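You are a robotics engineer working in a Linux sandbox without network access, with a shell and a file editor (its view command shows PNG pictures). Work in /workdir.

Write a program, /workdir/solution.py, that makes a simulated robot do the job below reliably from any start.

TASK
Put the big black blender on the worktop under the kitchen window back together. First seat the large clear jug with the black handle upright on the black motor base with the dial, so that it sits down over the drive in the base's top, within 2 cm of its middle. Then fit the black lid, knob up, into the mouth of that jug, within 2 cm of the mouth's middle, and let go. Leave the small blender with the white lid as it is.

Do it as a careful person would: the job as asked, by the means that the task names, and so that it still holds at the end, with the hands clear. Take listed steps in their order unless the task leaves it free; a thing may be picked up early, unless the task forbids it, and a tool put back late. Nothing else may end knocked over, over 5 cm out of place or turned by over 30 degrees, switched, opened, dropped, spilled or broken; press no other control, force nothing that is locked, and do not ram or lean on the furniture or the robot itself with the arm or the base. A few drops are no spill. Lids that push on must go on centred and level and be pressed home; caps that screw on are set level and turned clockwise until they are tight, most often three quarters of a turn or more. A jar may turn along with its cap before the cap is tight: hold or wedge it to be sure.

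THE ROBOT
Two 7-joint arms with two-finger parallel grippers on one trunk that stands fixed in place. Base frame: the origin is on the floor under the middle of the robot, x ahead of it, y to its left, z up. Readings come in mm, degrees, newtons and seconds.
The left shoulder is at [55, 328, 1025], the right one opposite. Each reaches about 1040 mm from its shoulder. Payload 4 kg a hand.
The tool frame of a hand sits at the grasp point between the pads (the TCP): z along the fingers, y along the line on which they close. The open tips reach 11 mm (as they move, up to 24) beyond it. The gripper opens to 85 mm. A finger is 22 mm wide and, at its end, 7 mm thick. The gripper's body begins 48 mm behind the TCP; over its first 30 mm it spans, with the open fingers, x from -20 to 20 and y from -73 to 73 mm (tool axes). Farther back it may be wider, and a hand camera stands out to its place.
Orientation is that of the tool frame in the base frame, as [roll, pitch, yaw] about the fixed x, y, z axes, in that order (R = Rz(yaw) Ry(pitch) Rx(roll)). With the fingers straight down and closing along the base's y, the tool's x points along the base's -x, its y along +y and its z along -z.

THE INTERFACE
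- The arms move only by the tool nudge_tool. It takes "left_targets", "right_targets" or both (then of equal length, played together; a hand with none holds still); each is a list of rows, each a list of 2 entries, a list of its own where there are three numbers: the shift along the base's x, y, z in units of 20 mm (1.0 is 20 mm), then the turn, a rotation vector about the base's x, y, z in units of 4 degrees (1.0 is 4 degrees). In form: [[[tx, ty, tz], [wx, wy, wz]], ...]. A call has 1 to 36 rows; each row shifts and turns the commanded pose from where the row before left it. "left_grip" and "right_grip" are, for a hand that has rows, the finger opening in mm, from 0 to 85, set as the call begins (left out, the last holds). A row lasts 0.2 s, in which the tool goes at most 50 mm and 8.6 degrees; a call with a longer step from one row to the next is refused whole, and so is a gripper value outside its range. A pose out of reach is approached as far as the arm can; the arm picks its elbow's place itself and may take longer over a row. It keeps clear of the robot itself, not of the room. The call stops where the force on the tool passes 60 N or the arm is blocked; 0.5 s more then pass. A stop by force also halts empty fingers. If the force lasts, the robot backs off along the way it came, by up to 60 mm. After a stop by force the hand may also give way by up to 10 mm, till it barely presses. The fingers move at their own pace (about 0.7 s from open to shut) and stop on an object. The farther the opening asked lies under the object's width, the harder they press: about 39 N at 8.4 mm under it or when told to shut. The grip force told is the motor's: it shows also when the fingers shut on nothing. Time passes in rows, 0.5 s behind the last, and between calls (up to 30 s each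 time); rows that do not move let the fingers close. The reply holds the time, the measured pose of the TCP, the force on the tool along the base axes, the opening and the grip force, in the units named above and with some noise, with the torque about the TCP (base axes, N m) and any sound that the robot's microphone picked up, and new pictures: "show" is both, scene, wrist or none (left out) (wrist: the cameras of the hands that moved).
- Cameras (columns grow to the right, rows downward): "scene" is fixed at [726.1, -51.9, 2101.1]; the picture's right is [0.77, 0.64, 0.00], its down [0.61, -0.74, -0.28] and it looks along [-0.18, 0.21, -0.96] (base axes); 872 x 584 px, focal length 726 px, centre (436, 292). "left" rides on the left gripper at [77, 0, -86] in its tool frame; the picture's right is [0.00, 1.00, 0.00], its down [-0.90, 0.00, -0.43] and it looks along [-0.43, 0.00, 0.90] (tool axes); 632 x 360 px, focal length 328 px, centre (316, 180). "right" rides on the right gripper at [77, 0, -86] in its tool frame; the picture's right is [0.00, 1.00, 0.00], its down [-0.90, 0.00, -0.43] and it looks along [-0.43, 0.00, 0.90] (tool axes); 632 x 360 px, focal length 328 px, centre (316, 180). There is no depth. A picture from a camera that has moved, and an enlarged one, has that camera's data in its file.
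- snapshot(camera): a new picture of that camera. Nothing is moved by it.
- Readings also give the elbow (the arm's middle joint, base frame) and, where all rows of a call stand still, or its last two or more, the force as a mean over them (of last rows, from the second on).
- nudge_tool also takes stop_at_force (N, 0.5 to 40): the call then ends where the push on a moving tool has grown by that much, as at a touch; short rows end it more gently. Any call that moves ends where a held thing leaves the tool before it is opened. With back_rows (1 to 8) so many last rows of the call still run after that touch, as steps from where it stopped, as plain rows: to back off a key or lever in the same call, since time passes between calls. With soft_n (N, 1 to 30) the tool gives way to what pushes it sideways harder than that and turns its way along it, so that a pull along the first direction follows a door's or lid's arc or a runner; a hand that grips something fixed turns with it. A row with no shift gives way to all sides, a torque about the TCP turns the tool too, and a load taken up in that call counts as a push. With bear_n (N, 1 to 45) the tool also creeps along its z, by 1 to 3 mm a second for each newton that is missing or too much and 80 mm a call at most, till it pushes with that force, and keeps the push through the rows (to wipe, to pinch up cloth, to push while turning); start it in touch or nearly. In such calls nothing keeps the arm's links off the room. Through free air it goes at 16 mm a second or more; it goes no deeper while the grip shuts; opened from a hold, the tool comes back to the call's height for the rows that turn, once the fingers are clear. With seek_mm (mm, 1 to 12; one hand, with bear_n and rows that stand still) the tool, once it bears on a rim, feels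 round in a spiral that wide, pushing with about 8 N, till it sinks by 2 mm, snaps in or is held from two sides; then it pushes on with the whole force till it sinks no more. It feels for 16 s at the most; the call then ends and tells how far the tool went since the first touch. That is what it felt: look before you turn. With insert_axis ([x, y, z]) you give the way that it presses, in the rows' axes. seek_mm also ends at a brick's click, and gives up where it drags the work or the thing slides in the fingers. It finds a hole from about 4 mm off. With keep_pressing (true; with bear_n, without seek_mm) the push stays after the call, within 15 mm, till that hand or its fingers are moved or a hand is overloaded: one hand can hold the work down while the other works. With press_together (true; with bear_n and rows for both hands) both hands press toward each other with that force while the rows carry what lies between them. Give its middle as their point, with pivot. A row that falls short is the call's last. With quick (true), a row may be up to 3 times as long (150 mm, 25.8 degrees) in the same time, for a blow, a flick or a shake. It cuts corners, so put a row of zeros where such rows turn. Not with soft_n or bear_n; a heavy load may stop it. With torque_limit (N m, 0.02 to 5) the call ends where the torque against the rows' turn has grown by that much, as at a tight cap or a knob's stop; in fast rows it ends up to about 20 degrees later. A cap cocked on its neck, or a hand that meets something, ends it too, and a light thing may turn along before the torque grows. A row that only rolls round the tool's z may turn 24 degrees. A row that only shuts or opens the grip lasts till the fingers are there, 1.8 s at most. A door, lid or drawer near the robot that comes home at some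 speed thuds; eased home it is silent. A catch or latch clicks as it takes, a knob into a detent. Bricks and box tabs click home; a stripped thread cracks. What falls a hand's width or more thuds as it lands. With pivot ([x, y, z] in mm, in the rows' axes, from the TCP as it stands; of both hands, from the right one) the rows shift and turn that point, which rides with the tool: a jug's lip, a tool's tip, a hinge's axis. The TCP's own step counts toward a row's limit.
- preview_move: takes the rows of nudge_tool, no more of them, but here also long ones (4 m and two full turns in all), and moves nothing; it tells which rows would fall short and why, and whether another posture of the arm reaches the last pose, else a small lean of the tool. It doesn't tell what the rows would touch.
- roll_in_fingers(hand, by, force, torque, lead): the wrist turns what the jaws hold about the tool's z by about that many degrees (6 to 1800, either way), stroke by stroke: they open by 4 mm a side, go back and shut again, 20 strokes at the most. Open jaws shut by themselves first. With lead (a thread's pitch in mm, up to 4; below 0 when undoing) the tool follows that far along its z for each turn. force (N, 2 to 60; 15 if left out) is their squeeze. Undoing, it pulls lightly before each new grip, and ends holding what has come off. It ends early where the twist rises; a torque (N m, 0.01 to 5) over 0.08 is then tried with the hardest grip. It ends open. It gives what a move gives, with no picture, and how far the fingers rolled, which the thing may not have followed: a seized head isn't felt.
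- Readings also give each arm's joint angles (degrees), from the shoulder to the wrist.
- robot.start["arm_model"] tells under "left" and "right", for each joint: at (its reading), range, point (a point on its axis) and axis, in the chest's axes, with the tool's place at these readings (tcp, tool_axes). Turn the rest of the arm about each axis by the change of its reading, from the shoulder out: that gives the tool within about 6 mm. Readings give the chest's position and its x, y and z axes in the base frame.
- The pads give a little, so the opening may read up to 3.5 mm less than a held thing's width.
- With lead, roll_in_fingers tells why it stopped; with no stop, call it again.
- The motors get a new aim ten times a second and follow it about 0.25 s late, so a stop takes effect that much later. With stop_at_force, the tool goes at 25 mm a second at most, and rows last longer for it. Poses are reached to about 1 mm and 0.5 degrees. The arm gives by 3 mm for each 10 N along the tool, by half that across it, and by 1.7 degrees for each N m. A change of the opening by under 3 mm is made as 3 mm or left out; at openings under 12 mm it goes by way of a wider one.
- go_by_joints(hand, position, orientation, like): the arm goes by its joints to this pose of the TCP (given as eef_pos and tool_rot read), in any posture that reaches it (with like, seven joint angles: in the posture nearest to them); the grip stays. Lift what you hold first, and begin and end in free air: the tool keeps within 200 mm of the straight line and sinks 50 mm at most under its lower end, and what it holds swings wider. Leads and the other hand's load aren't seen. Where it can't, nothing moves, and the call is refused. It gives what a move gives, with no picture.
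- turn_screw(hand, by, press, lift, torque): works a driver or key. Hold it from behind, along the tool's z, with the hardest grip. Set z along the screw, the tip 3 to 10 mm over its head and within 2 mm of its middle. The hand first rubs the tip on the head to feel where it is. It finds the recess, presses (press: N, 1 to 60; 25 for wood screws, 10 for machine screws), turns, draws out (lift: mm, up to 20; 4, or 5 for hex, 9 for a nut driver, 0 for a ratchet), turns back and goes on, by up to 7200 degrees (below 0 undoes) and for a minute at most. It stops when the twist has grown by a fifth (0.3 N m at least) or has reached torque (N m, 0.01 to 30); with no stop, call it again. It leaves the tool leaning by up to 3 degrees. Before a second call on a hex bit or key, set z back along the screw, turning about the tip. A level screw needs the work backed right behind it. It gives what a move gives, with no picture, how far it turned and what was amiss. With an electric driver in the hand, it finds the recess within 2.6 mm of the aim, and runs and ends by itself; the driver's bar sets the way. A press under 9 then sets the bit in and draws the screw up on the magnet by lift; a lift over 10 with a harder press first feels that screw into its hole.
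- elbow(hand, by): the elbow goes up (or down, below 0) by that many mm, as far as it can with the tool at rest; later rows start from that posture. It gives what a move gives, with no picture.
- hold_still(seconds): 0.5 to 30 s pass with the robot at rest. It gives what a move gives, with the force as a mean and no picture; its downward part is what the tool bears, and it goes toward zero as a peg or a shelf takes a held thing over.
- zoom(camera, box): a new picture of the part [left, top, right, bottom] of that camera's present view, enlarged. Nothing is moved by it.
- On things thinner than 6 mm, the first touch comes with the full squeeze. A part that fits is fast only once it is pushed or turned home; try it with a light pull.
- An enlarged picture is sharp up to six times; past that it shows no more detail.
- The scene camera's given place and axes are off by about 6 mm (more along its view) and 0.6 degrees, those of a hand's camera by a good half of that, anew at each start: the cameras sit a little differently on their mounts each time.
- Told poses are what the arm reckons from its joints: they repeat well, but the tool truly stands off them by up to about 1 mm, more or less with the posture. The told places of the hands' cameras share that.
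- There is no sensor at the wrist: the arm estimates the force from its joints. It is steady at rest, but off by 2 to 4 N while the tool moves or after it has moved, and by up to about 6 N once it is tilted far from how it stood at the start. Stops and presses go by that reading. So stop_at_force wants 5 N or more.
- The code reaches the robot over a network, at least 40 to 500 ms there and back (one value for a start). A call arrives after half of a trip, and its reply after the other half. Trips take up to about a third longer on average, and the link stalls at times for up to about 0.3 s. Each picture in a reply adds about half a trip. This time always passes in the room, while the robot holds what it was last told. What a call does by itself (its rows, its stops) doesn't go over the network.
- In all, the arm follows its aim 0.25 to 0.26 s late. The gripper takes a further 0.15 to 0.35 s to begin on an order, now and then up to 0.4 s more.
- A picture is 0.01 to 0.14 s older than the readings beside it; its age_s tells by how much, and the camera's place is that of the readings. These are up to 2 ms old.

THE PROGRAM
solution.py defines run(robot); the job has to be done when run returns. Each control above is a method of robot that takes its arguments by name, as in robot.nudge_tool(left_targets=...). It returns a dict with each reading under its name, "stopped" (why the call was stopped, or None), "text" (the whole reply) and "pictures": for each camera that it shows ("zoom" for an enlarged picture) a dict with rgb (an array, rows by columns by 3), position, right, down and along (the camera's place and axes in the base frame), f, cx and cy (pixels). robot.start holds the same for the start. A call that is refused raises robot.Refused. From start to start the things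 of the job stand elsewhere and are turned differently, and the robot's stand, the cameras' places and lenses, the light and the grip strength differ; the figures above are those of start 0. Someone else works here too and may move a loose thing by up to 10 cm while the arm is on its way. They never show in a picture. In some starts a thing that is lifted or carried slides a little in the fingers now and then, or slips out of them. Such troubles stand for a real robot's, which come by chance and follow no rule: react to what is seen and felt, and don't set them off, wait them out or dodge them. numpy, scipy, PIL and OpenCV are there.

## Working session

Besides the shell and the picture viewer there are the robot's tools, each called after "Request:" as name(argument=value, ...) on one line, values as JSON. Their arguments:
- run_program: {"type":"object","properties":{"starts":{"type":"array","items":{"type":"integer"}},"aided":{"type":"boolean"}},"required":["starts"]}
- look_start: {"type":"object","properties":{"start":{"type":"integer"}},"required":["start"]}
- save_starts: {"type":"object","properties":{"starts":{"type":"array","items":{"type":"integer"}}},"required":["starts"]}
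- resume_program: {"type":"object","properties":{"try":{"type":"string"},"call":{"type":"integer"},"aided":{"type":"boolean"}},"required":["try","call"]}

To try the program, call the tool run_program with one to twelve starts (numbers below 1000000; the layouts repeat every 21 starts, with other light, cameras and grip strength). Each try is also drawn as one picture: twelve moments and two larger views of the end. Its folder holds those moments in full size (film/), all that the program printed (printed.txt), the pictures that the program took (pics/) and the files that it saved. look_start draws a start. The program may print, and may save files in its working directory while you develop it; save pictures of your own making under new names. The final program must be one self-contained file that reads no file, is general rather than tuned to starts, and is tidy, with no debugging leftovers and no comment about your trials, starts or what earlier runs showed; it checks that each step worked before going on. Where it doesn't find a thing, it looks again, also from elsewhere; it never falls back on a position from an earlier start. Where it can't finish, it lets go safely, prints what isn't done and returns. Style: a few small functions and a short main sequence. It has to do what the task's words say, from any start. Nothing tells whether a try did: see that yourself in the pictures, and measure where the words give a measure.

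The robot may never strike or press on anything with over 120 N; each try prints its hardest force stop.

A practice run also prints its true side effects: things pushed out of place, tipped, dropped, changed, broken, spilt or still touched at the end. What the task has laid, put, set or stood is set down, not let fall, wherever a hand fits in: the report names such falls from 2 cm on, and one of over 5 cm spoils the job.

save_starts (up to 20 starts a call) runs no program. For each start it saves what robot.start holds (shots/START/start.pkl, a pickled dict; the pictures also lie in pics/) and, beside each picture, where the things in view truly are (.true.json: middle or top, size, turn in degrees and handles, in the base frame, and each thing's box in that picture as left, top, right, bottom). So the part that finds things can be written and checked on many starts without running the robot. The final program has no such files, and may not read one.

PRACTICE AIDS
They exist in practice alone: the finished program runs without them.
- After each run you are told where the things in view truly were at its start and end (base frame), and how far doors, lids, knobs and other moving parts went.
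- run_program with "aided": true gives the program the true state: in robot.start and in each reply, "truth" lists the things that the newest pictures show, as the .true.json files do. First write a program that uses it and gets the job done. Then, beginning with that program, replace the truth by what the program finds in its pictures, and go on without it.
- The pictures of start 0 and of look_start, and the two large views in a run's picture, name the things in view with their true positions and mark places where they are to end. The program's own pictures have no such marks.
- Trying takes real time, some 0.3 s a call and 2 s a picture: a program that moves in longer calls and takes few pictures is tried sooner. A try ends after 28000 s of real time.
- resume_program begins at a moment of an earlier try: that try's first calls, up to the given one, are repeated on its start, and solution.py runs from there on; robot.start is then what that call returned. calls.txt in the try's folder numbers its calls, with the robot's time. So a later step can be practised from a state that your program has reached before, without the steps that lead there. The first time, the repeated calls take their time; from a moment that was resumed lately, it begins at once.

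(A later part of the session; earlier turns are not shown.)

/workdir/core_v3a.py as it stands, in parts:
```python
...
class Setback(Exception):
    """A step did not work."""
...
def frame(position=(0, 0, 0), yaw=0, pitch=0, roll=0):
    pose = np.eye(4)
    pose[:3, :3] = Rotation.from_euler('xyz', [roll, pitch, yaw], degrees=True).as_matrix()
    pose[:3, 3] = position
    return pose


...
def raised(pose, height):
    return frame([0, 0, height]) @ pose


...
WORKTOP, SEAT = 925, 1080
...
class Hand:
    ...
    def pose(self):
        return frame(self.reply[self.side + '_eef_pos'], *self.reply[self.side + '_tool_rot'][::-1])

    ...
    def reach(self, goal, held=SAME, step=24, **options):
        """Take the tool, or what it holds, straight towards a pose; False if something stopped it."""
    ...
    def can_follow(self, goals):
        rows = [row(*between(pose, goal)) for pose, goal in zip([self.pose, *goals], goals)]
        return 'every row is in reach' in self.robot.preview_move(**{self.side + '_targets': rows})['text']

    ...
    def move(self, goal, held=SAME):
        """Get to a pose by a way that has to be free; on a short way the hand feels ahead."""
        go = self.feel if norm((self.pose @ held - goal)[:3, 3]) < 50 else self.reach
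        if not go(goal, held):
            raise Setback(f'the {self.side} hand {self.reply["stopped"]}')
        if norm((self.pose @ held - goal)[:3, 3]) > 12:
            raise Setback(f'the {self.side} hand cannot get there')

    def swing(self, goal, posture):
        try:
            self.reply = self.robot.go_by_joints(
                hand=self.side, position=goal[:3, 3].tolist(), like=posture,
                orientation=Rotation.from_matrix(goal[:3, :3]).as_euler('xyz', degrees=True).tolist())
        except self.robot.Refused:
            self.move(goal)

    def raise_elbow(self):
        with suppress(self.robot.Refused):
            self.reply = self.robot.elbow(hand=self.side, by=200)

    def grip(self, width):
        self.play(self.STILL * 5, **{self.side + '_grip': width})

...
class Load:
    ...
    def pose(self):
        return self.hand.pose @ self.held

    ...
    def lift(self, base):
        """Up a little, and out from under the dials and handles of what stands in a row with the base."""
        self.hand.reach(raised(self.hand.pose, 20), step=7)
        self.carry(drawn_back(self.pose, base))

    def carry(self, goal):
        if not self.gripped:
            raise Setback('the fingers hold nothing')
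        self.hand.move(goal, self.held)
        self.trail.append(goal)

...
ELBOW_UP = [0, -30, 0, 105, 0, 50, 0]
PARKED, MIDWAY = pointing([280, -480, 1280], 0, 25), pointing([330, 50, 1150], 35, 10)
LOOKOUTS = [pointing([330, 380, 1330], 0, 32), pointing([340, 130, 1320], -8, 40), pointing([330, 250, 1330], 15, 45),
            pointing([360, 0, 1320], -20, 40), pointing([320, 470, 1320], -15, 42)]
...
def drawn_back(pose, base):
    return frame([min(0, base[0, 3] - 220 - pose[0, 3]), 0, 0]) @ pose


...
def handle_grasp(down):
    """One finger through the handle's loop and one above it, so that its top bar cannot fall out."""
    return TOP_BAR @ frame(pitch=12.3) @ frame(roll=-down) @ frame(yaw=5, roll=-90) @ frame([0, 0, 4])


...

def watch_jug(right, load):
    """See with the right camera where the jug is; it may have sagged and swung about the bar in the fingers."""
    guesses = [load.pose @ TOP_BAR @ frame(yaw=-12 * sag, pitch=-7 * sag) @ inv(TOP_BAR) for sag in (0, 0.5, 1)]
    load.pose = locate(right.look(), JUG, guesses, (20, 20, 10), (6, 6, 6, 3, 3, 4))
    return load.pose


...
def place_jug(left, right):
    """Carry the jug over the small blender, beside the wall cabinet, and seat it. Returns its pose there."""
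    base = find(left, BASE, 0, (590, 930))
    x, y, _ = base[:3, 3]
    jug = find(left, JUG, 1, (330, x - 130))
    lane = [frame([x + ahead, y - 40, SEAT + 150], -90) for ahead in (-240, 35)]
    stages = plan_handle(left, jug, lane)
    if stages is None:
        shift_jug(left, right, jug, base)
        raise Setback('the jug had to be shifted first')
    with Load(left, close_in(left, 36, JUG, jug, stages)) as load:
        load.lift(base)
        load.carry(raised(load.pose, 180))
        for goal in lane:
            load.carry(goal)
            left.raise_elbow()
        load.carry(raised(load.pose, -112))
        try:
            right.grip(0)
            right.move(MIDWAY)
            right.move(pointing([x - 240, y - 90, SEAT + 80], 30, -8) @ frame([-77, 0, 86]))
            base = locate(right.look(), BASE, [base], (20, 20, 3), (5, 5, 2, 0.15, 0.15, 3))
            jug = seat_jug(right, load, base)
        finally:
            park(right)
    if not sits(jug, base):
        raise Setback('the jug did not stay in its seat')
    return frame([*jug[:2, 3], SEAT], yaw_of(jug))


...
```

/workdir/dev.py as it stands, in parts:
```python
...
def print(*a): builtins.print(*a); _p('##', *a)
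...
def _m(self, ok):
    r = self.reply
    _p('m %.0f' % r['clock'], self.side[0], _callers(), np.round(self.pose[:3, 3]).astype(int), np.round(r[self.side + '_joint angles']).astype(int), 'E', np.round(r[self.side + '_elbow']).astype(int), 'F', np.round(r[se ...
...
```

Request:
run_program(starts=[1,2,20], aided=true)

```text
start 1: the program ran to its end; ended at 313 s after 136 calls; force stops 0; side effects: none; picture: runs/040_start1/film.png
truly, at the start (base frame, mm): blender jug middle [564.0, 248.0, 1043.0], turned -90.0 degrees; jug blender base top [780.0, 475.0, 1080.0], turned -90.0 degrees; blender lid middle [591.0, 467.0, 946.0], turned -6.0 degrees; jug blender jug mouth top [564.0, 275.0, 1152.0], turned -90.0 degrees; jug blender paddle middle [564.0, 275.0, 943.0], turned to 0.0 degrees (shut 0.0, open 360.0); blender cup middle [710.0, 300.0, 1138.0], turned -90.0 degrees; dishwasher tablet middle [351.0, 622.0, 937.0], turned 1.0 degrees; cup lid middle [710.0, 300.0, 1213.0], turned -90.0 degrees; dishwasher tablet dish middle [368.0, 636.0, 935.0], turned 0.0 degrees; personal blender middle [710.0, 300.0, 1004.0], turned -90.0 degrees; jug blender speed dial middle [678.0, 475.0, 985.0], turned to 0.0 degrees (shut 0.0, open 120.0); paper towel roll middle [720.0, -550.0, 1073.0], turned -90.0 degrees; air fryer heat dial middle [657.0, 5.0, 1189.0], turned to 0.0 degrees (shut 0.0, open 210.0); paper towel stand middle [720.0, -550.0, 1082.0], turned -90.0 degrees; jug blender middle [780.0, 475.0, 1006.0], turned -90.0 degrees
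truly, at the end (base frame, mm): blender jug middle [564.0, 248.0, 1043.0], turned -90.0 degrees; jug blender base top [780.0, 475.0, 1080.0], turned -90.0 degrees; blender lid middle [591.0, 467.0, 946.0], turned -6.0 degrees; jug blender jug mouth top [564.0, 275.0, 1152.0], turned -90.0 degrees; cup lid middle [710.0, 300.0, 1213.0], turned -90.0 degrees; blender cup middle [710.0, 300.0, 1138.0], turned -90.0 degrees; air fryer heat dial middle [657.0, 5.0, 1189.0], turned to 0.0 degrees (shut 0.0, open 210.0)
truly, parts that move: jug blender paddle turns from 0 (shut) to 360 (open) degrees: 0 at the start, 0 to 0 on the way, 0 at the end; jug blender speed dial turns from 0 (shut) to 120 (open) degrees: 0 at the start, 0 to 0 on the way, 0 at the end; air fryer heat dial turns from 0 (shut) to 210 (open) degrees: 0 at the start, 0 to 0 on the way, 0 at the end; air fryer right basket slides from 0 (shut) to 200 (open) mm: 0 at the start, 0 to 0 on the way, 0 at the end; air fryer left basket slides from 0 (shut) to 200 (open) mm: 0 at the start, 0 to 0 on the way, 0 at the end; corner bowl cupboard door turns from 0 (shut) to 105 (open) degrees: 0 at the start, 0 to 0 on the way, 0 at the end
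0 19 19 28 69 136 -3 -42 [True, True] | -20 20 -21 96 170 27 -61 | E 192 383 1420 
1 20 19 30 69 113 -3 -21 [True, True] | -24 20 -27 96 165 27 -55 | E 191 397 1419 
2 -174 -19 -168 68 162 -1 -63 [True, True] | -175 -20 -171 90 176 21 -77 | E 207 300 1418 SHORT
3 -174 -19 -168 68 152 -1 -53 [True, True] | -175 -20 -171 90 175 22 -76 | E 208 301 1418 SHORT
4 -173 -19 -166 68 152 -2 -54 [True, True] | -175 -20 -170 91 175 22 -76 | E 205 300 1419 SHORT
5 -12 22 -25 58 53 24 60 [True, True] | 40 25 65 92 51 -21 31 | E 204 217 1403 
6 -159 -22 -143 63 137 -12 -48 [True, True] | -137 -43 -89 92 49 -43 11 | E 268 121 1325 
7 -163 -21 -150 58 163 -18 -70 [True, True] | -175 -17 -168 88 174 9 -75 | E 188 302 1425 SHORT
8 -16 21 -28 68 92 14 20 [True, True] | -41 27 -54 95 154 31 -32 | E 197 460 1400 
9 -1 21 -6 53 27 27 78 [True, True] | 19 17 29 88 44 -4 51 | E 181 294 1425

start 2: the program ran to its end; ended at 309 s after 136 calls; force stops 0; side effects: none; picture: runs/040_start2/film.png
truly, at the start (base frame, mm): blender jug middle [436.0, 271.0, 1043.0], turned -90.0 degrees; jug blender base top [680.0, 425.0, 1080.0], turned -90.0 degrees; blender lid middle [450.0, 488.0, 946.0], turned 89.0 degrees; jug blender jug mouth top [436.0, 298.0, 1152.0], turned -90.0 degrees; jug blender paddle middle [436.0, 298.0, 943.0], turned to 0.0 degrees (shut 0.0, open 360.0); dishwasher tablet middle [251.0, 572.0, 937.0], turned 1.0 degrees; dishwasher tablet dish middle [268.0, 586.0, 935.0], turned 0.0 degrees; jug blender speed dial middle [578.0, 425.0, 985.0], turned to 0.0 degrees (shut 0.0, open 120.0); strawberry middle [476.0, 644.0, 944.0], turned -88.0 degrees; strawberry middle [517.0, 643.0, 944.0], turned -93.0 degrees; blender cup middle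 [610.0, 250.0, 1138.0], turned -90.0 degrees; strawberry dish middle [500.0, 660.0, 936.0], turned -90.0 degrees; cup lid middle [610.0, 250.0, 1213.0], turned -90.0 degrees; strawberry middle [476.0, 695.0, 944.0], turned -89.0 degrees; personal blender middle [610.0, 250.0, 1004.0], turned -90.0 degrees; air fryer heat dial middle [557.0, -45.0, 1189.0], turned to 0.0 degrees (shut 0.0, open 210.0)
truly, at the end (base frame, mm): blender jug middle [436.0, 271.0, 1043.0], turned -90.0 degrees; jug blender base top [680.0, 425.0, 1080.0], turned -90.0 degrees; blender lid middle [450.0, 488.0, 946.0], turned 89.0 degrees; jug blender jug mouth top [436.0, 298.0, 1152.0], turned -90.0 degrees; cup lid middle [610.0, 250.0, 1213.0], turned -90.0 degrees; blender cup middle [610.0, 250.0, 1138.0], turned -90.0 degrees; air fryer heat dial middle [557.0, -45.0, 1189.0], turned to 0.0 degrees (shut 0.0, open 210.0); paper towel roll middle [620.0, -600.0, 1073.0], turned -90.0 degrees; air fryer right start button middle [564.0, -170.0, 1189.0], slid to -0.0 (shut 0.0, open 2.0)
truly, parts that move: jug blender paddle turns from 0 (shut) to 360 (open) degrees: 0 at the start, 0 to 0 on the way, 0 at the end; jug blender speed dial turns from 0 (shut) to 120 (open) degrees: 0 at the start, 0 to 0 on the way, 0 at the end; air fryer heat dial turns from 0 (shut) to 210 (open) degrees: 0 at the start, 0 to 0 on the way, 0 at the end; air fryer right basket slides from 0 (shut) to 200 (open) mm: 0 at the start, 0 to 0 on the way, 0 at the end; corner bowl cupboard door turns from 0 (shut) to 105 (open) degrees: 0 at the start, 0 to 0 on the way, 0 at the end; air fryer left basket slides from 0 (shut) to 200 (open) mm: 0 at the start, 0 to 0 on the way, 0 at the end; air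 fryer right start button slides from 0 (shut) to 2 (open) mm: -0 at the start, -0 to -0 on the way, -0 at the end
0 35 5 29 86 97 10 2 [True, True] | 15 5 13 113 166 30 -67 | E 101 324 1444 
1 65 8 66 87 114 4 -20 [True, True] | 27 5 26 114 167 30 -69 | E 101 314 1443 
2 -133 -8 -131 84 103 3 -8 [True, False] | -162 -6 -159 113 176 30 -76 | E 101 298 1442 
3 -133 -8 -131 84 106 3 -10 [True, False] | -158 -6 -156 113 175 30 -76 | E 101 295 1441 
4 -130 -9 -128 84 113 3 -18 [True, False] | -160 -6 -157 112 175 29 -76 | E 101 296 1442 
5 -5 7 -19 76 60 24 45 [True, True] | -9 4 -15 107 138 19 -37 | E 87 339 1445 
6 1 6 -9 81 74 17 29 [True, True] | -8 5 -13 109 151 24 -50 | E 93 340 1444 
7 11 6 1 77 53 21 49 [True, True] | 8 3 4 107 142 17 -42 | E 85 332 1445 
8 -5 6 -17 85 99 16 4 [True, True] | -24 7 -30 112 158 33 -55 | E 105 356 1442 
9 11 7 0 72 41 28 61 [True, True] | 16 2 11 104 116 13 -16 | E 83 329 1445

start 20: the program ran to its end; ended at 289 s after 136 calls; force stops 0; side effects: none; picture: runs/040_start20/film.png
truly, at the start (base frame, mm): blender jug middle [474.0, 96.0, 1043.0], turned -90.0 degrees; jug blender base top [730.0, 425.0, 1080.0], turned -90.0 degrees; blender lid middle [505.0, 480.0, 946.0], turned 77.0 degrees; jug blender jug mouth top [474.0, 123.0, 1152.0], turned -90.0 degrees; personal blender mix button middle [608.0, 250.0, 1000.0], slid to -0.0 (shut 0.0, open 2.0); blender cup middle [660.0, 250.0, 1138.0], turned -90.0 degrees; jug blender paddle middle [474.0, 123.0, 943.0], turned to 0.0 degrees (shut 0.0, open 360.0); jug blender speed dial middle [628.0, 425.0, 985.0], turned to 0.0 degrees (shut 0.0, open 120.0); cup lid middle [660.0, 250.0, 1213.0], turned -90.0 degrees; dishwasher tablet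 middle [301.0, 572.0, 937.0], turned 1.0 degrees; dishwasher tablet dish middle [318.0, 586.0, 935.0], turned 0.0 degrees; personal blender middle [660.0, 250.0, 1004.0], turned -90.0 degrees; air fryer left start button middle [614.0, 80.0, 1189.0], slid to -0.0 (shut 0.0, open 2.0); air fryer heat dial middle [607.0, -45.0, 1189.0], turned to 0.0 degrees (shut 0.0, open 210.0); jug blender middle [730.0, 425.0, 1006.0], turned -90.0 degrees; strawberry middle [526.0, 644.0, 944.0], turned -88.0 degrees
truly, at the end (base frame, mm): blender jug middle [474.0, 96.0, 1043.0], turned -90.0 degrees; jug blender base top [730.0, 425.0, 1080.0], turned -90.0 degrees; blender lid middle [505.0, 480.0, 946.0], turned 77.0 degrees; jug blender jug mouth top [474.0, 123.0, 1152.0], turned -90.0 degrees; cup lid middle [660.0, 250.0, 1213.0], turned -90.0 degrees; air fryer left start button middle [614.0, 80.0, 1189.0], slid to -0.0 (shut 0.0, open 2.0); blender cup middle [660.0, 250.0, 1138.0], turned -90.0 degrees; air fryer heat dial middle [607.0, -45.0, 1189.0], turned to 0.0 degrees (shut 0.0, open 210.0); personal blender mix button middle [608.0, 250.0, 1000.0], slid to -0.0 (shut 0.0, open 2.0)
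truly, parts that move: personal blender mix button slides from 0 (shut) to 2 (open) mm: -0 at the start, -0 to -0 on the way, -0 at the end; jug blender paddle turns from 0 (shut) to 360 (open) degrees: 0 at the start, 0 to 0 on the way, 0 at the end; jug blender speed dial turns from 0 (shut) to 120 (open) degrees: 0 at the start, 0 to 0 on the way, 0 at the end; air fryer left start button slides from 0 (shut) to 2 (open) mm: -0 at the start, -0 to -0 on the way, -0 at the end; air fryer heat dial turns from 0 (shut) to 210 (open) degrees: 0 at the start, 0 to 0 on the way, 0 at the end; air fryer right basket slides from 0 (shut) to 200 (open) mm: 0 at the start, 0 to 0 on the way, 0 at the end; corner bowl cupboard door turns from 0 (shut) to 105 (open) degrees: 0 at the start, 0 to 0 on the way, 0 at the end; air fryer left basket slides from 0 (shut) to 200 (open) mm: 0 at the start, 0 to 0 on the way, 0 at the end
0 31 12 30 78 90 6 5 [True, True] | 1 12 -2 105 164 30 -63 | E 148 333 1436 
1 40 14 44 78 94 1 -1 [True, True] | 1 12 -1 105 164 29 -63 | E 147 333 1435 
2 -140 -16 -131 76 102 -2 -12 [True, True] | -171 -12 -168 105 176 29 -76 | E 148 299 1436 
3 -143 -16 -135 76 108 -1 -17 [True, True] | -168 -12 -165 105 175 28 -77 | E 147 293 1434 
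4 -145 -15 -138 76 111 0 -19 [True, True] | -169 -12 -165 105 175 28 -77 | E 147 294 1435 
5 0 14 -12 67 55 24 50 [True, True] | -1 10 -6 99 136 17 -35 | E 134 337 1439 
6 -138 -18 -127 72 152 -9 -64 [True, True] | -160 -11 -156 102 173 20 -76 | E 139 282 1436 
7 -143 -17 -135 67 172 -16 -82 [True, True] | -155 -11 -151 99 170 12 -73 | E 133 277 1435 
8 -145 -15 -138 76 129 0 -37 [True, True] | -168 -12 -164 105 175 29 -77 | E 147 293 1435 
9 -8 16 -27 62 55 33 56 [True, True] | -4 10 -11 96 112 15 -9 | E 132 340 1439
```

```bash
cd /workdir && cat t29.py; for d in runs/02[5-9]_* runs/03[0-3]_*; do f=$d/out.txt; [ -f $f ] || f=$(ls $d/*/out.txt 2>/dev/null | head -1); [ -f "$f" ] || continue; a=$(grep ' l raise_elbow' $f | tail -1 | sed 's/.*\] \[\(.*\)\] E.*/\1/'); b=$(grep ' l seat_jug' $f | tail -1 | sed 's/.*\] \[\(.*\)\] E.*/\1/'); [ -n "$a" ] && echo "$(basename $d) $a | $b"; done | tr -s ' '
```

```text
import sys,re,glob,numpy as np
for pat in sys.argv[1:]:
  for d in sorted(glob.glob(f'runs/{pat}*')):
    try: L=open(d+'/out.txt').read().split('\n')
    except: continue
    M=[]
    for l in L:
        m=re.match(r'm \d+ l (\S+) \[(.*?)\] \[(.*?)\] E \[(.*?)\]',l)
        if m: M.append((m[1],*[' '.join(m[k].split()) for k in (2,3,4)]))
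    i=[k for k,m in enumerate(M) if m[0]=='lift']; j=[k for k,m in enumerate(M) if m[0]=='seat_jug']
    if not j: continue
    i=max(k for k in i if k<j[0])
    print(d[5:].replace('_start',':'),'G',M[i][1],'|',M[i][2],'| S',M[j[-1]][2],'| E',M[j[-1]][3])
```

```bash
cd /workdir && for d in runs/0[12][0-9]_* runs/03[0-3]_*; do f=$d/out.txt; [ -f "$f" ] || continue; a=$(grep -A1 '^elbow' $f | grep '^m ' | tail -1 | sed 's/^[^]]*\] \[\([^]]*\)\] E.*/\1/'); b=$(grep ' l seat_jug' $f | tail -1 | sed 's/^[^]]*\] \[\([^]]*\)\] E.*/\1/'); [ -n "$a" ] && [ -n "$b" ] && echo "$(basename $d | sed s/_start/:/) $a | $b"; done | tr -s ' ' | tail -50
```

```text
025:2 12 8 0 84 52 27 49 | 11 3 5 97 61 18 42
025:26 12 28 9 75 -33 -17 130 | 19 28 21 81 -41 -15 138
025:28 -147 -10 -149 95 124 11 -27 | -139 -9 -141 108 139 26 -42
029:12 -1 20 -12 68 90 16 17 | -19 21 -29 97 155 32 -43
029:20 -140 -18 -130 76 102 -3 -13 | -168 -13 -164 105 176 29 -75
029:7 5 6 -5 81 73 17 30 | -2 6 -7 110 150 27 -47
029:8 38 14 40 78 82 4 12 | 60 39 96 108 39 -44 31
030:5 7 28 1 54 62 13 41 | 44 42 77 87 39 -28 27
031:14 52 18 64 79 97 -6 -12 | 20 16 12 99 129 32 -27
032:16 39 24 52 69 121 -5 -37 | 6 19 4 98 163 29 -61
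032:18 26 13 25 78 97 7 0 | 0 13 -4 104 161 28 -57
033:0 -154 -22 -145 67 159 -4 -69 | -147 -23 -137 85 141 2 -50
033:10 -142 -17 -134 76 107 -2 -17 | -145 -17 -143 103 151 28 -59
033:2 8 7 -4 72 43 28 61 | 16 3 11 104 117 13 -14
033:4 8 28 2 55 61 12 41 | 45 42 78 90 33 -33 33
```

```bash
cd /workdir && python3 - <<'EOF'
s=open('core.py').read()
s=s.replace('''        self.hand.reach(raised(self.hand.pose, 20), step=7)
        self.carry(drawn_back(self.pose, base))
''','''        if not self.hand.reach(raised(self.hand.pose, 20), step=7):
            raise Setback('the lift was stopped')
        self.carry(drawn_back(self.pose, base))
''')
s=s.replace('''def watch_jug(right, load):''','''def lower_jug(load):
    """Down to just above the base; twisted first, if the forearm has rolled so far that it would meet its stop."""
    twisted = load.pose @ frame(yaw=-12)
    tool_way = [goal @ inv(load.held) for goal in (twisted, raised(twisted, -112))]
    if load.hand.reply['left_joint angles'][4] > 120 and load.hand.can_follow(tool_way):
        load.carry(twisted)
    load.carry(raised(load.pose, -112))


def watch_jug(right, load):''')
s=s.replace('''            left.raise_elbow()
        load.carry(raised(load.pose, -112))
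''','''            left.raise_elbow()
        lower_jug(load)
''')
open('core.py','w').write(s)
EOF
diff core_v3a.py core.py
cat > ex15.py <<'EOF'
SCEN = [([564, -97], 0, -1, [67, 26, 1, 78, 96, 71, -2]), ([473, -71], 0, -1, [89, 19, 18, 90, 91, 75, -7]),
        ([478, 36], 0, -1, [-61, -12, -119, 103, 91, 61, -10]), ([522, 94], 0, 5, [-65, -11, -113, 105, 93, 57, -11]),
        ([557, 105], 0, -1, [-63, -8, -103, 108, 104, 45, -18]), ([527, 107], 8, -9, [-50, -32, -60, 108, -18, 6, 93]),
        ([564, 186], 4, 1, [-61, -31, -63, 111, 126, 3, -51]), ([455, 130], 8, -1, [-50, -50, -47, 110, 144, -22, -77]),
 ([566, 189], 0, 0, [-53, -21, -68, 115, 123, 21, -43]), ([439, 211], 12, 3, [-22, -35, -38, 113, 31, 26, 51])]
class Fake(Load):
    gripped = True
def run(robot):
    left = Hand(robot, 'left'); right = Hand(robot, 'right')
    T = {t['name']: t for t in robot.start['truth']}
    x, y, _ = T['jug blender base']['top']
    for hand, station in ((left, LOOKOUTS[0]), (right, PARKED)):
        hand.move(frame([270 - hand.pose[0, 3], 0, 1260 - hand.pose[2, 3]]) @ hand.pose); hand.swing(station, ELBOW_UP)
    left.grip(20)
    def q(): return ' '.join('%d' % v for v in left.reply['left_joint angles'])
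    for k, (p, down, yaw, like) in enumerate(SCEN):
        held = inv(handle_grasp(down))
        start = frame(yaw=yaw - 90) @ handle_grasp(down); start[:3, 3] = [min(p[0], x - 210), p[1], 1345]
        left.swing(start, like)
        load = Fake(left, left.pose @ held)
        try:
            for ahead in (-240, 35):
                left.move(frame([x + ahead, y - 40, SEAT + 150], -90), held); left.raise_elbow()
            a = q()
            lower_jug(load); tw = len(load.trail) > 1; _m(left, True)
            left.move(frame([x + 25, y - 35, SEAT + 18], -90), held)
            left.move(frame([x, y, SEAT + 16], -90), held)
            left.reach(frame([x, y, SEAT + 2], -90), held, 6)
            builtins.print(k, a, 'TW' if tw else '', '|', q(), '| E', *np.int32(left.reply['left_elbow']), 'SHORT %.0f' % (load.pose[2, 3] - SEAT - 2) if 'out of reach' in left.reply['text'] else '')
        except Setback as s: builtins.print(k, q(), s)
        left.reach(raised(left.pose, 100)); left.reach(frame([x - 240, y - 120, SEAT + 130], -90), held)
EOF
cat core.py dev.py ex15.py > solution.py; python3 -c "import ast;ast.parse(open('solution.py').read())"
```

```text
361c361,362
<         self.hand.reach(raised(self.hand.pose, 20), step=7)
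---
>         if not self.hand.reach(raised(self.hand.pose, 20), step=7):
>             raise Setback('the lift was stopped')
484a486,494
> def lower_jug(load):
>     """Down to just above the base; twisted first, if the forearm has rolled so far that it would meet its stop."""
>     twisted = load.pose @ frame(yaw=-12)
>     tool_way = [goal @ inv(load.held) for goal in (twisted, raised(twisted, -112))]
>     if load.hand.reply['left_joint angles'][4] > 120 and load.hand.can_follow(tool_way):
>         load.carry(twisted)
>     load.carry(raised(load.pose, -112))
> 
> 
537c547
<         load.carry(raised(load.pose, -112))
---
>         lower_jug(load)
```

Request:
run_program(starts=[9,11,19,0], aided=true)

```text
start 9: the program ran to its end; ended at 343 s after 120 calls; force stops 0; side effects: none; picture: runs/041_start9/film.png
truly, at the start (base frame, mm): blender jug middle [476.0, 42.0, 1043.0], turned -90.0 degrees; jug blender base top [730.0, 475.0, 1080.0], turned -90.0 degrees; blender lid middle [545.0, 466.0, 946.0], turned -96.0 degrees; jug blender jug mouth top [476.0, 69.0, 1152.0], turned -90.0 degrees; blender cup middle [660.0, 300.0, 1138.0], turned -90.0 degrees; personal blender paddle middle [660.0, 300.0, 1093.0], turned to 0.0 degrees (shut 0.0, open 360.0); cup lid middle [660.0, 300.0, 1213.0], turned -90.0 degrees; personal blender middle [660.0, 300.0, 1004.0], turned -90.0 degrees; jug blender speed dial middle [628.0, 475.0, 985.0], turned to 0.0 degrees (shut 0.0, open 120.0); jug blender paddle middle [476.0, 69.0, 943.0], turned to 0.0 degrees (shut 0.0, open 360.0); dishwasher tablet middle [301.0, 622.0, 937.0], turned 1.0 degrees; dishwasher tablet dish middle [318.0, 636.0, 935.0], turned 0.0 degrees;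 paper towel roll middle [670.0, -550.0, 1073.0], turned -90.0 degrees; jug blender middle [730.0, 475.0, 1006.0], turned -90.0 degrees; paper towel stand middle [670.0, -550.0, 1082.0], turned -90.0 degrees; air fryer heat dial middle [607.0, 5.0, 1189.0], turned to 0.0 degrees (shut 0.0, open 210.0)
truly, at the end (base frame, mm): blender jug middle [476.0, 42.0, 1043.0], turned -90.0 degrees; jug blender base top [730.0, 475.0, 1080.0], turned -90.0 degrees; blender lid middle [545.0, 466.0, 946.0], turned -96.0 degrees; jug blender jug mouth top [476.0, 69.0, 1152.0], turned -90.0 degrees; cup lid middle [660.0, 300.0, 1213.0], turned -90.0 degrees; blender cup middle [660.0, 300.0, 1138.0], turned -90.0 degrees; air fryer heat dial middle [607.0, 5.0, 1189.0], turned to 0.0 degrees (shut 0.0, open 210.0); personal blender paddle middle [660.0, 300.0, 1093.0], turned to 0.0 degrees (shut 0.0, open 360.0); paper towel roll middle [670.0, -550.0, 1073.0], turned -90.0 degrees
truly, parts that move: personal blender paddle turns from 0 (shut) to 360 (open) degrees: 0 at the start, 0 to 0 on the way, 0 at the end; jug blender speed dial turns from 0 (shut) to 120 (open) degrees: 0 at the start, 0 to 0 on the way, 0 at the end; jug blender paddle turns from 0 (shut) to 360 (open) degrees: 0 at the start, 0 to 0 on the way, 0 at the end; air fryer heat dial turns from 0 (shut) to 210 (open) degrees: 0 at the start, 0 to 0 on the way, 0 at the end; air fryer right basket slides from 0 (shut) to 200 (open) mm: 0 at the start, 0 to 0 on the way, 0 at the end; air fryer left basket slides from 0 (shut) to 200 (open) mm: 0 at the start, 0 to 0 on the way, 0 at the end; corner bowl cupboard door turns from 0 (shut) to 105 (open) degrees: 0 at the start, 0 to 0 on the way, 0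 at the end
0 16 11 20 79 125 2 -26 TW | -53 26 -68 104 153 36 -30 | E 160 482 1404 
1 17 11 21 78 119 2 -21  | -25 14 -24 105 173 30 -65 | E 148 378 1432 
2 -175 -13 -170 100 175 24 -75 the left hand cannot get there
3 -175 -14 -171 99 174 24 -75 the left hand cannot get there
4 -176 -14 -172 99 176 25 -76 the left hand cannot get there
5 -27 17 -44 68 65 25 50  | -40 15 -46 99 138 20 -27 | E 137 404 1432 
6 -160 -13 -151 73 160 -7 -64 TW | -141 -19 -119 101 33 -27 55 | E 162 229 1420 
7 -4 13 -8 69 38 17 66  | 53 21 78 102 49 -24 36 | E 162 206 1414 
8 -22 14 -32 77 100 13 9  | -50 23 -61 104 156 34 -36 | E 156 457 1414 
9 2 13 0 64 24 25 78  | 37 12 50 98 44 -8 50 | E 138 279 1435

start 11: the program ran to its end; ended at 381 s after 120 calls; force stops 0; side effects: none; picture: runs/041_start11/film.png
truly, at the start (base frame, mm): blender jug middle [517.0, 31.0, 1043.0], turned -90.0 degrees; jug blender base top [730.0, 525.0, 1080.0], turned -90.0 degrees; blender lid middle [472.0, 504.0, 946.0], turned -166.0 degrees; jug blender jug mouth top [517.0, 58.0, 1152.0], turned -90.0 degrees; personal blender mix button middle [608.0, 350.0, 1000.0], slid to -0.0 (shut 0.0, open 2.0); blender cup middle [660.0, 350.0, 1138.0], turned -90.0 degrees; cup lid middle [660.0, 350.0, 1213.0], turned -90.0 degrees; personal blender middle [660.0, 350.0, 1004.0], turned -90.0 degrees; paper towel roll middle [670.0, -500.0, 1073.0], turned -90.0 degrees; jug blender speed dial middle [628.0, 525.0, 985.0], turned to 0.0 degrees (shut 0.0, open 120.0); jug blender paddle middle [517.0, 58.0, 943.0], turned to 0.0 degrees (shut 0.0, open 360.0); air fryer heat dial middle [607.0, 55.0, 1189.0], turned to 0.0 degrees (shut 0.0, open 210.0); paper towel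 stand middle [670.0, -500.0, 1082.0], turned -90.0 degrees; dishwasher tablet middle [301.0, 672.0, 937.0], turned 1.0 degrees; air fryer left basket middle [701.0, 151.0, 1002.0], slid to 0.0 (shut 0.0, open 200.0); dishwasher tablet dish middle [318.0, 686.0, 935.0], turned 0.0 degrees
truly, at the end (base frame, mm): blender jug middle [517.0, 31.0, 1043.0], turned -90.0 degrees; jug blender base top [730.0, 525.0, 1080.0], turned -90.0 degrees; blender lid middle [472.0, 504.0, 946.0], turned -166.0 degrees; jug blender jug mouth top [517.0, 58.0, 1152.0], turned -90.0 degrees; cup lid middle [660.0, 350.0, 1213.0], turned -90.0 degrees; blender cup middle [660.0, 350.0, 1138.0], turned -90.0 degrees; air fryer heat dial middle [607.0, 55.0, 1189.0], turned to 0.0 degrees (shut 0.0, open 210.0); personal blender mix button middle [608.0, 350.0, 1000.0], slid to -0.0 (shut 0.0, open 2.0); paper towel roll middle [670.0, -500.0, 1073.0], turned -90.0 degrees
truly, parts that move: personal blender mix button slides from 0 (shut) to 2 (open) mm: -0 at the start, -0 to -0 on the way, -0 at the end; jug blender speed dial turns from 0 (shut) to 120 (open) degrees: 0 at the start, 0 to 0 on the way, 0 at the end; jug blender paddle turns from 0 (shut) to 360 (open) degrees: 0 at the start, 0 to 0 on the way, 0 at the end; air fryer heat dial turns from 0 (shut) to 210 (open) degrees: 0 at the start, 0 to 0 on the way, 0 at the end; air fryer left basket slides from 0 (shut) to 200 (open) mm: 0 at the start, 0 to 0 on the way, 0 at the end; air fryer right basket slides from 0 (shut) to 200 (open) mm: 0 at the start, 0 to 0 on the way, 0 at the end; corner bowl cupboard door turns from 0 (shut) to 105 (open) degrees: 0 at the start, 0 to 0 on the way, 0 at the end
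0 -4 12 1 78 42 -1 59  | 12 14 31 105 25 -32 73 | E 163 313 1431 
1 -5 12 1 78 44 -1 57  | 10 13 28 105 23 -32 75 | E 163 317 1433 
2 -160 -15 -140 77 80 -14 12  | -149 -23 -115 103 37 -42 48 | E 200 228 1408 
3 -159 -15 -138 77 80 -14 11  | -149 -23 -116 103 37 -41 49 | E 200 230 1409 
4 -172 -13 -158 77 79 -9 18  | -154 -19 -125 103 35 -38 55 | E 187 253 1419 
5 -8 13 -5 69 15 14 89  | 0 10 13 99 27 -14 74 | E 141 335 1438 
6 2 12 10 74 167 -6 -67 TW | -64 35 -83 100 139 33 -6 | E 152 547 1372 
7 -164 -14 -147 68 -36 18 131  | -150 -68 -53 97 -137 83 161 | E 399 130 1173 
8 149 -12 152 78 131 2 -23 TW | 110 -36 94 106 152 35 -17 | E 157 552 1369 
9 15 14 28 65 -15 22 112  | -28 11 -21 95 -6 -5 113 | E 131 373 1437

start 19: the program ran to its end; ended at 357 s after 128 calls; force stops 0; side effects: none; picture: runs/041_start19/film.png
truly, at the start (base frame, mm): blender jug middle [568.0, 297.0, 1043.0], turned -90.0 degrees; jug blender base top [780.0, 475.0, 1080.0], turned -90.0 degrees; blender lid middle [563.0, 526.0, 946.0], turned 99.0 degrees; jug blender jug mouth top [568.0, 324.0, 1152.0], turned -90.0 degrees; jug blender paddle middle [568.0, 324.0, 943.0], turned to 0.0 degrees (shut 0.0, open 360.0); blender cup middle [710.0, 300.0, 1138.0], turned -90.0 degrees; dishwasher tablet middle [351.0, 622.0, 937.0], turned 1.0 degrees; cup lid middle [710.0, 300.0, 1213.0], turned -90.0 degrees; dishwasher tablet dish middle [368.0, 636.0, 935.0], turned 0.0 degrees; air fryer left start button middle [664.0, 130.0, 1189.0], slid to -0.0 (shut 0.0, open 2.0); personal blender middle [710.0, 300.0, 1004.0], turned -90.0 degrees; jug blender speed dial middle [678.0, 475.0, 985.0], turned to 0.0 degrees (shut 0.0, open 120.0); paper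 towel roll middle [720.0, -550.0, 1073.0], turned -90.0 degrees; air fryer heat dial middle [657.0, 5.0, 1189.0], turned to 0.0 degrees (shut 0.0, open 210.0); paper towel stand middle [720.0, -550.0, 1082.0], turned -90.0 degrees; jug blender middle [780.0, 475.0, 1006.0], turned -90.0 degrees
truly, at the end (base frame, mm): blender jug middle [568.0, 297.0, 1043.0], turned -90.0 degrees; jug blender base top [780.0, 475.0, 1080.0], turned -90.0 degrees; blender lid middle [563.0, 526.0, 946.0], turned 99.0 degrees; jug blender jug mouth top [568.0, 324.0, 1152.0], turned -90.0 degrees; cup lid middle [710.0, 300.0, 1213.0], turned -90.0 degrees; air fryer left start button middle [664.0, 130.0, 1189.0], slid to -0.0 (shut 0.0, open 2.0); blender cup middle [710.0, 300.0, 1138.0], turned -90.0 degrees; air fryer heat dial middle [657.0, 5.0, 1189.0], turned to 0.0 degrees (shut 0.0, open 210.0)
truly, parts that move: jug blender paddle turns from 0 (shut) to 360 (open) degrees: 0 at the start, 0 to 0 on the way, 0 at the end; air fryer left start button slides from 0 (shut) to 2 (open) mm: -0 at the start, -0 to -0 on the way, -0 at the end; jug blender speed dial turns from 0 (shut) to 120 (open) degrees: 0 at the start, 0 to 0 on the way, 0 at the end; air fryer heat dial turns from 0 (shut) to 210 (open) degrees: 0 at the start, 0 to 0 on the way, 0 at the end; air fryer left basket slides from 0 (shut) to 200 (open) mm: 0 at the start, 0 to 0 on the way, 0 at the end; corner bowl cupboard door turns from 0 (shut) to 105 (open) degrees: 0 at the start, 0 to 0 on the way, 0 at the end
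0 21 19 31 69 122 -3 -30 TW | -49 39 -76 95 146 40 -10 | E 221 534 1354 
1 18 19 27 69 138 -2 -44 TW | -45 32 -64 95 150 35 -23 | E 206 492 1384 
2 -174 -19 -168 68 163 -1 -65 TW | -138 -46 -88 95 39 -48 17 | E 282 113 1307 
3 -172 -19 -165 68 143 -2 -46 TW | -145 -30 -116 96 31 -35 46 | E 229 194 1386 
4 -173 -19 -166 68 144 -1 -47 TW | -145 -29 -117 95 31 -34 48 | E 226 199 1388 
5 -7 21 -16 58 43 22 66  | 36 22 56 92 47 -18 39 | E 197 239 1412 
6 -159 -22 -144 63 137 -12 -47 TW | -145 -27 -118 93 40 -28 41 | E 215 206 1395 
7 -2 20 -7 58 34 20 71  | 31 20 47 92 39 -15 50 | E 191 259 1418 
8 -16 21 -27 68 92 14 19  | -40 27 -53 95 155 32 -33 | E 199 460 1400 
9 -1 21 -6 53 28 28 77  | 20 17 30 88 42 -4 53 | E 181 292 1426

start 0: the program ran to its end; ended at 360 s after 128 calls; force stops 0; side effects: none; picture: runs/041_start0/film.png
truly, at the start (base frame, mm): blender jug middle [513.0, 74.0, 1043.0], turned -90.0 degrees; jug blender base top [780.0, 425.0, 1080.0], turned -90.0 degrees; blender lid middle [529.0, 376.0, 946.0], turned -122.0 degrees; jug blender jug mouth top [513.0, 101.0, 1152.0], turned -90.0 degrees; dishwasher tablet middle [351.0, 572.0, 937.0], turned 1.0 degrees; dishwasher tablet dish middle [368.0, 586.0, 935.0], turned 0.0 degrees; jug blender paddle middle [513.0, 101.0, 943.0], turned to 0.0 degrees (shut 0.0, open 360.0); air fryer right start button middle [664.0, -170.0, 1189.0], slid to -0.0 (shut 0.0, open 2.0); blender cup middle [710.0, 250.0, 1138.0], turned -90.0 degrees; jug blender speed dial middle [678.0, 425.0, 985.0], turned to 0.0 degrees (shut 0.0, open 120.0); cup lid middle [710.0, 250.0, 1213.0], turned -90.0 degrees; personal blender middle [710.0, 250.0, 1004.0], turned -90.0 degrees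; air fryer left start button middle [664.0, 80.0, 1189.0], slid to -0.0 (shut 0.0, open 2.0); air fryer heat dial middle [657.0, -45.0, 1189.0], turned to 0.0 degrees (shut 0.0, open 210.0); strawberry middle [576.0, 644.0, 944.0], turned -88.0 degrees; strawberry middle [617.0, 643.0, 944.0], turned -93.0 degrees
truly, at the end (base frame, mm): blender jug middle [513.0, 74.0, 1043.0], turned -90.0 degrees; jug blender base top [780.0, 425.0, 1080.0], turned -90.0 degrees; blender lid middle [529.0, 376.0, 946.0], turned -122.0 degrees; jug blender jug mouth top [513.0, 101.0, 1152.0], turned -90.0 degrees; cup lid middle [710.0, 250.0, 1213.0], turned -90.0 degrees; air fryer left start button middle [664.0, 80.0, 1189.0], slid to -0.0 (shut 0.0, open 2.0); blender cup middle [710.0, 250.0, 1138.0], turned -90.0 degrees; air fryer heat dial middle [657.0, -45.0, 1189.0], turned to 0.0 degrees (shut 0.0, open 210.0)
truly, parts that move: jug blender paddle turns from 0 (shut) to 360 (open) degrees: 0 at the start, 0 to 0 on the way, 0 at the end; air fryer right start button slides from 0 (shut) to 2 (open) mm: -0 at the start, -0 to -0 on the way, -0 at the end; jug blender speed dial turns from 0 (shut) to 120 (open) degrees: 0 at the start, 0 to 0 on the way, 0 at the end; air fryer left start button slides from 0 (shut) to 2 (open) mm: -0 at the start, -0 to -0 on the way, -0 at the end; air fryer heat dial turns from 0 (shut) to 210 (open) degrees: 0 at the start, 0 to 0 on the way, 0 at the end; air fryer right basket slides from 0 (shut) to 200 (open) mm: 0 at the start, 0 to 0 on the way, 0 at the end; air fryer left basket slides from 0 (shut) to 200 (open) mm: 0 at the start, 0 to 0 on the way, 0 at the end; corner bowl cupboard door turns from 0 (shut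) to 105 (open) degrees: 0 at the start, 0 to 0 on the way, 0 at the end
0 18 19 18 68 69 7 27  | 52 39 84 99 33 -35 31 | E 233 120 1346 
1 18 19 16 68 69 7 27  | 53 40 86 99 34 -36 30 | E 235 116 1341 
2 -150 -23 -138 67 120 -5 -33 TW | -131 -46 -89 96 37 -41 19 | E 253 89 1310 
3 -155 -21 -146 66 160 -3 -70 TW | -131 -47 -88 95 39 -41 16 | E 257 87 1307 
4 -148 -23 -134 66 120 -6 -35 TW | -131 -47 -87 95 38 -42 16 | E 259 86 1304 
5 -6 22 -25 57 62 28 51  | -11 18 -20 91 130 20 -24 | E 184 361 1425 
6 -149 -24 -135 62 151 -12 -65 TW | -137 -28 -115 93 33 -23 46 | E 200 181 1392 
7 -149 -25 -134 56 157 -21 -73 TW | -136 -27 -114 90 50 -18 30 | E 195 181 1394 
8 -152 -22 -143 67 137 -3 -47 TW | -131 -47 -87 95 38 -42 16 | E 257 83 1303 
9 4 22 -8 51 38 31 68  | 45 22 59 89 65 -8 20 | E 184 217 1411
```

```bash
cd /workdir && cp core_v3a.py solution.py && sed -n 1,200p runs/041_start9/out.txt | cut -c1-150 | tr -s ' ' | sed -n 30,75p
```

```text
m 92 l run [ 734 387 1308] [-25 13 -24 103 172 26 -65] E [ 140 374 1436] F [ 0 -3 0] w20 
m 93 l run [ 734 387 1293] [-25 14 -25 105 173 30 -66] E [ 148 378 1433] F [ 0 -1 2] w20 
m 95 l run [ 733 388 1394] [-27 9 -26 92 163 12 -57] E [ 115 365 1441] F [ 0 -1 1] w20 
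m 98 l run [ 494 266 1420] [-36 -32 -31 111 140 -6 -54] E [-125 203 1381] F [ 0 -1 2] w20 
m 103 l run [ 478 36 1345] [ -56 -12 -113 103 90 59 -9] E [ -5 258 1434] F [ 0 -4 2] w20 
m 106 l run [ 493 349 1441] [ -67 46 -152 109 112 89 34] E [ 162 614 1319] F [2 0 2] w20 
elbow clock: 109.6
m 110 l run [ 493 348 1441] [-136 29 -159 110 89 30 26] E [ -96 457 1395] F [ 2 -1 2] w20 
m 114 l run [ 770 348 1442] [-174 -12 -169 78 169 1 -69] E [ 147 303 1436] F [ 2 -1 2] w20 
elbow clock: 115.2
m 115 l run [ 769 348 1442] [-174 -12 -169 78 169 1 -69] E [ 147 303 1436] F [2 1 1] w20 
m 118 l lower_jug [ 770 348 1331] [-175 -15 -171 95 175 21 -75] E [ 166 303 1431] F [ 1 -3 1] w20 
m 118 l run [ 770 348 1331] [-175 -15 -171 95 175 21 -75] E [ 166 303 1431] F [ 1 -3 1] w20 
m 121 l run [ 762 350 1314] [-176 -15 -172 99 176 24 -76] E [ 165 304 1432] F [ 1 -3 2] w20 
!! left hand out of reach, approached as far as the arm can: row 7 (row 7: joint 1, 5 at its end (1 is at the shoulder); short by 4.0 mm and 1.0 degre
m 123 l run [ 753 359 1312] [-175 -14 -171 100 175 25 -76] E [ 158 304 1433] F [ 2 -1 2] w20 
!! left hand out of reach, approached as far as the arm can: row 6 (row 6: joint 1, 5 at its end (1 is at the shoulder); short by 5.0 mm and 1.0 degre
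m 124 l run [ 753 360 1412] [-171 -10 -165 86 172 6 -72] E [ 133 300 1438] F [0 0 1] w20 
m 128 l run [ 493 266 1422] [-122 23 -164 112 97 48 12] E [ -42 458 1413] F [ 1 -2 2] w20 
m 132 l run [ 520 94 1345] [ -61 -12 -108 104 91 55 -10] E [ 1 252 1434] F [ 3 -2 0] w20 
m 135 l run [ 494 348 1443] [ -70 45 -151 109 111 86 33] E [ 147 612 1325] F [ 2 -2 0] w20 
elbow clock: 138.2
m 138 l run [ 495 347 1442] [-151 27 -165 110 83 20 27] E [-114 406 1401] F [ 1 -2 1] w20 
m 142 l run [ 769 349 1443] [-174 -12 -169 78 151 1 -51] E [ 147 303 1436] F [ 0 -2 1] w20 
elbow clock: 143.2
m 143 l run [ 769 348 1442] [-174 -12 -169 78 151 1 -51] E [ 146 303 1436] F [ 1 -1 0] w20 
m 145 l lower_jug [ 768 348 1330] [-176 -14 -172 96 176 21 -76] E [ 165 305 1432] F [ 2 -1 1] w20 
m 145 l run [ 768 348 1330] [-176 -14 -172 96 176 21 -76] E [ 165 305 1432] F [ 2 -1 1] w20 
m 148 l run [ 760 351 1310] [-176 -14 -172 99 176 25 -76] E [ 165 304 1432] F [ 1 -1 2] w20 
m 149 l run [ 758 354 1311] [-175 -14 -171 100 175 25 -75] E [ 163 303 1432] F [ 0 -2 0] w20 
!! left hand out of reach, approached as far as the arm can: row 2 (row 2: joint 1, 5 at its end (1 is at the shoulder); short by 5.0 mm and 1.0 degre
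m 151 l run [ 758 353 1410] [-170 -11 -165 85 171 7 -71] E [ 138 299 1437] F [ 1 -2 1] w20 
m 155 l run [ 494 268 1422] [-121 23 -163 112 97 48 12] E [ -40 460 1413] F [ 0 -1 2] w20 
m 160 l run [ 520 105 1345] [ -47 -2 -100 109 101 59 -11] E [ 34 321 1445] F [ 1 -1 1] w20 
m 164 l run [ 494 347 1441] [ -70 45 -151 110 111 85 32] E [ 144 613 1325] F [ 3 -2 3] w20 
elbow clock: 167.2
m 167 l run [ 495 347 1442] [-152 27 -165 110 82 19 28] E [-115 403 1401] F [ 2 -2 1] w20 
m 172 l run [ 769 347 1442] [-174 -12 -169 78 171 1 -71] E [ 146 303 1436] F [0 1 2] w20 
elbow clock: 173.0
m 173 l run [ 768 348 1442] [-174 -12 -169 78 171 1 -71] E [ 146 303 1436] F [ 1 -1 2] w20 
m 176 l lower_jug [ 769 348 1331] [-175 -15 -171 96 175 21 -76] E [ 166 303 1432] F [ 2 -2 1] w20 
m 176 l run [ 769 348 1331] [-175 -15 -171 96 175 21 -76] E [ 166 303 1432] F [ 2 -2 1] w20 
m 178 l run [ 759 350 1309] [-176 -14 -172 100 176 26 -77] E [ 165 305 1432] F [ 0 -1 0] w20 
m 179 l run [ 759 350 1309] [-176 -14 -172 100 176 26 -77] E [ 165 305 1432] F [ 0 -1 0] w20 
!! left hand out of reach, approached as far as the arm can: row 1 (row 1: joint 1, 5 at its end (1 is at the shoulder); short by 5.0 mm and 1.0 degre
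m 181 l run [ 759 350 1410] [-170 -11 -165 85 171 7 -71] E [ 139 298 1437] F [1 0 2] w20 
```

```bash
cd /workdir && cat kin.py | head -60; ls runs | grep -E 'start(9|30)$'
```

```text
import numpy as np, pickle
from scipy.spatial.transform import Rotation as Rot
from lib import tool
def rotm(a,t):
    K=np.array([[0,-a[2],a[1]],[a[2],0,-a[0]],[-a[1],a[0],0]])
    return np.eye(3)+np.sin(t)*K+(1-np.cos(t))*K@K
class Kin:
    def __init__(s,start,hand):
        m=start['arm_model'][hand]; c=np.array(start['chest position'])
        s.q0=np.array(m['at']); s.lim=np.array(m['range']); s.P=np.array(m['point'])+c
        s.A=np.array(m['axis']); s.A/=np.linalg.norm(s.A,axis=1)[:,None]
        s.tcp=np.array(m['tcp'])+c; s.R0=Rot.from_matrix(np.array(m['tool_axes']).T).as_matrix()
    def fk(s,q):
        R=np.eye(3); t=np.zeros(3); P=[];A=[]
        for i in range(7):
            P.append(R@s.P[i]+t); A.append(R@s.A[i])
            Ri=rotm(s.A[i],np.radians(q[i]-s.q0[i]))
            t=t+R@(s.P[i]-Ri@s.P[i]); R=R@Ri
        return R@s.tcp+t, R@s.R0, np.array(P), np.array(A)
    def ik(s,p,R,q,it=60,margin=3):
        q=np.array(q,float)
        for k in range(it):
            pp,RR,P,A=s.fk(q)
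            e=np.r_[(p-pp)/300,Rot.from_matrix(R@RR.T).as_rotvec()]
            n=np.linalg.norm(e)
            if n<1e-3: return q,True
            J=np.vstack([np.cross(A,pp-P).T/300,A.T])
            e*=min(1,0.4/n)
            w=np.ones(7)
            for _ in range(3):
                Jw=J*w
                dq=np.degrees(Jw.T@np.linalg.solve(Jw@Jw.T+1e-3*np.eye(6),e))
                bad=((q+dq<s.lim[:,0]+margin)&(dq<0))|((q+dq>s.lim[:,1]-margin)&(dq>0))
                if not bad.any(): break
                w[bad]=0
            q=np.clip(q+dq,s.lim[:,0]+margin,s.lim[:,1]-margin)
        return q,False
    def any(s,p,R,n=12,rng=np.random.default_rng(0)):
        out=[]
        for k in range(n):
            q,ok=s.ik(np.array(p,float),R,s.q0 if k==0 else rng.uniform(s.lim[:,0],s.lim[:,1]))
            if ok: out.append(q)
        return out
if __name__=='__main__':
    st=pickle.load(open('shots/0/start.pkl','rb'))
    K=Kin(st,'left')
    print(K.fk([-134.3, 11.7, -129.3, 110.7, 7.0, 47.8, -175.8])[:2])
    print(K.fk([0]*7))
    K=Kin(st,'right')
    print(K.fk([0]*7))
020_start9
021_start9
041_start9
```

```bash
cd /workdir && cat > ex16.py <<'EOF'
SCEN = [([564, -97], 0, -1, [67, 26, 1, 78, 96, 71, -2]), ([473, -71], 0, -1, [89, 19, 18, 90, 91, 75, -7]),
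        ([478, 36], 0, -1, [-61, -12, -119, 103, 91, 61, -10]), ([522, 94], 0, 5, [-65, -11, -113, 105, 93, 57, -11]),
        ([557, 105], 0, -1, [-63, -8, -103, 108, 104, 45, -18]), ([527, 107], 8, -9, [-50, -32, -60, 108, -18, 6, 93]),
        ([564, 186], 4, 1, [-61, -31, -63, 111, 126, 3, -51]), ([455, 130], 8, -1, [-50, -50, -47, 110, 144, -22, -77]),
 ([566, 189], 0, 0, [-53, -21, -68, 115, 123, 21, -43]), ([439, 211], 12, 3, [-22, -35, -38, 113, 31, 26, 51])]
class Fake(Load):
    gripped = True
def run(robot):
    left = Hand(robot, 'left'); right = Hand(robot, 'right')
    T = {t['name']: t for t in robot.start['truth']}
    x, y, _ = T['jug blender base']['top']
    for hand, station in ((left, LOOKOUTS[0]), (right, PARKED)):
        hand.move(frame([270 - hand.pose[0, 3], 0, 1260 - hand.pose[2, 3]]) @ hand.pose); hand.swing(station, ELBOW_UP)
    left.grip(20)
    def q(): return ' '.join('%d' % v for v in left.reply['left_joint angles'])
    for k, (p, down, yaw, like) in enumerate(SCEN):
        held = inv(handle_grasp(down))
        start = frame(yaw=yaw - 90) @ handle_grasp(down); start[:3, 3] = [min(p[0], x - 210), p[1], 1345]
        left.swing(start, like)
        load = Fake(left, left.pose @ held)
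        try:
            left.raise_elbow()
            first = frame([x - 240, y - 40, SEAT + 150], -90)
            left.move(frame((first[:3, 3] + load.pose[:3, 3]) / 2, -90), held); left.raise_elbow()
            left.move(first, held); left.raise_elbow(); b = q()
            left.move(frame([x + 35, y - 40, SEAT + 150], -90), held); left.raise_elbow()
            a = q()
            load.carry(raised(load.pose, -112)); _m(left, True)
            left.move(frame([x + 25, y - 35, SEAT + 18], -90), held)
            left.move(frame([x, y, SEAT + 16], -90), held)
            left.reach(frame([x, y, SEAT + 2], -90), held, 6)
            builtins.print(k, b, '|', a, '|', q(), 'SHORT %.0f' % (load.pose[2, 3] - SEAT - 2) if 'out of reach' in left.reply['text'] else '')
        except Setback as s: builtins.print(k, q(), s)
        left.reach(raised(left.pose, 100)); left.reach(frame([x - 240, y - 120, SEAT + 130], -90), held)
EOF
cat core_v3a.py dev.py ex16.py > solution.py; python3 -c "import ast;ast.parse(open('solution.py').read())"
```

```text
(no output)
```

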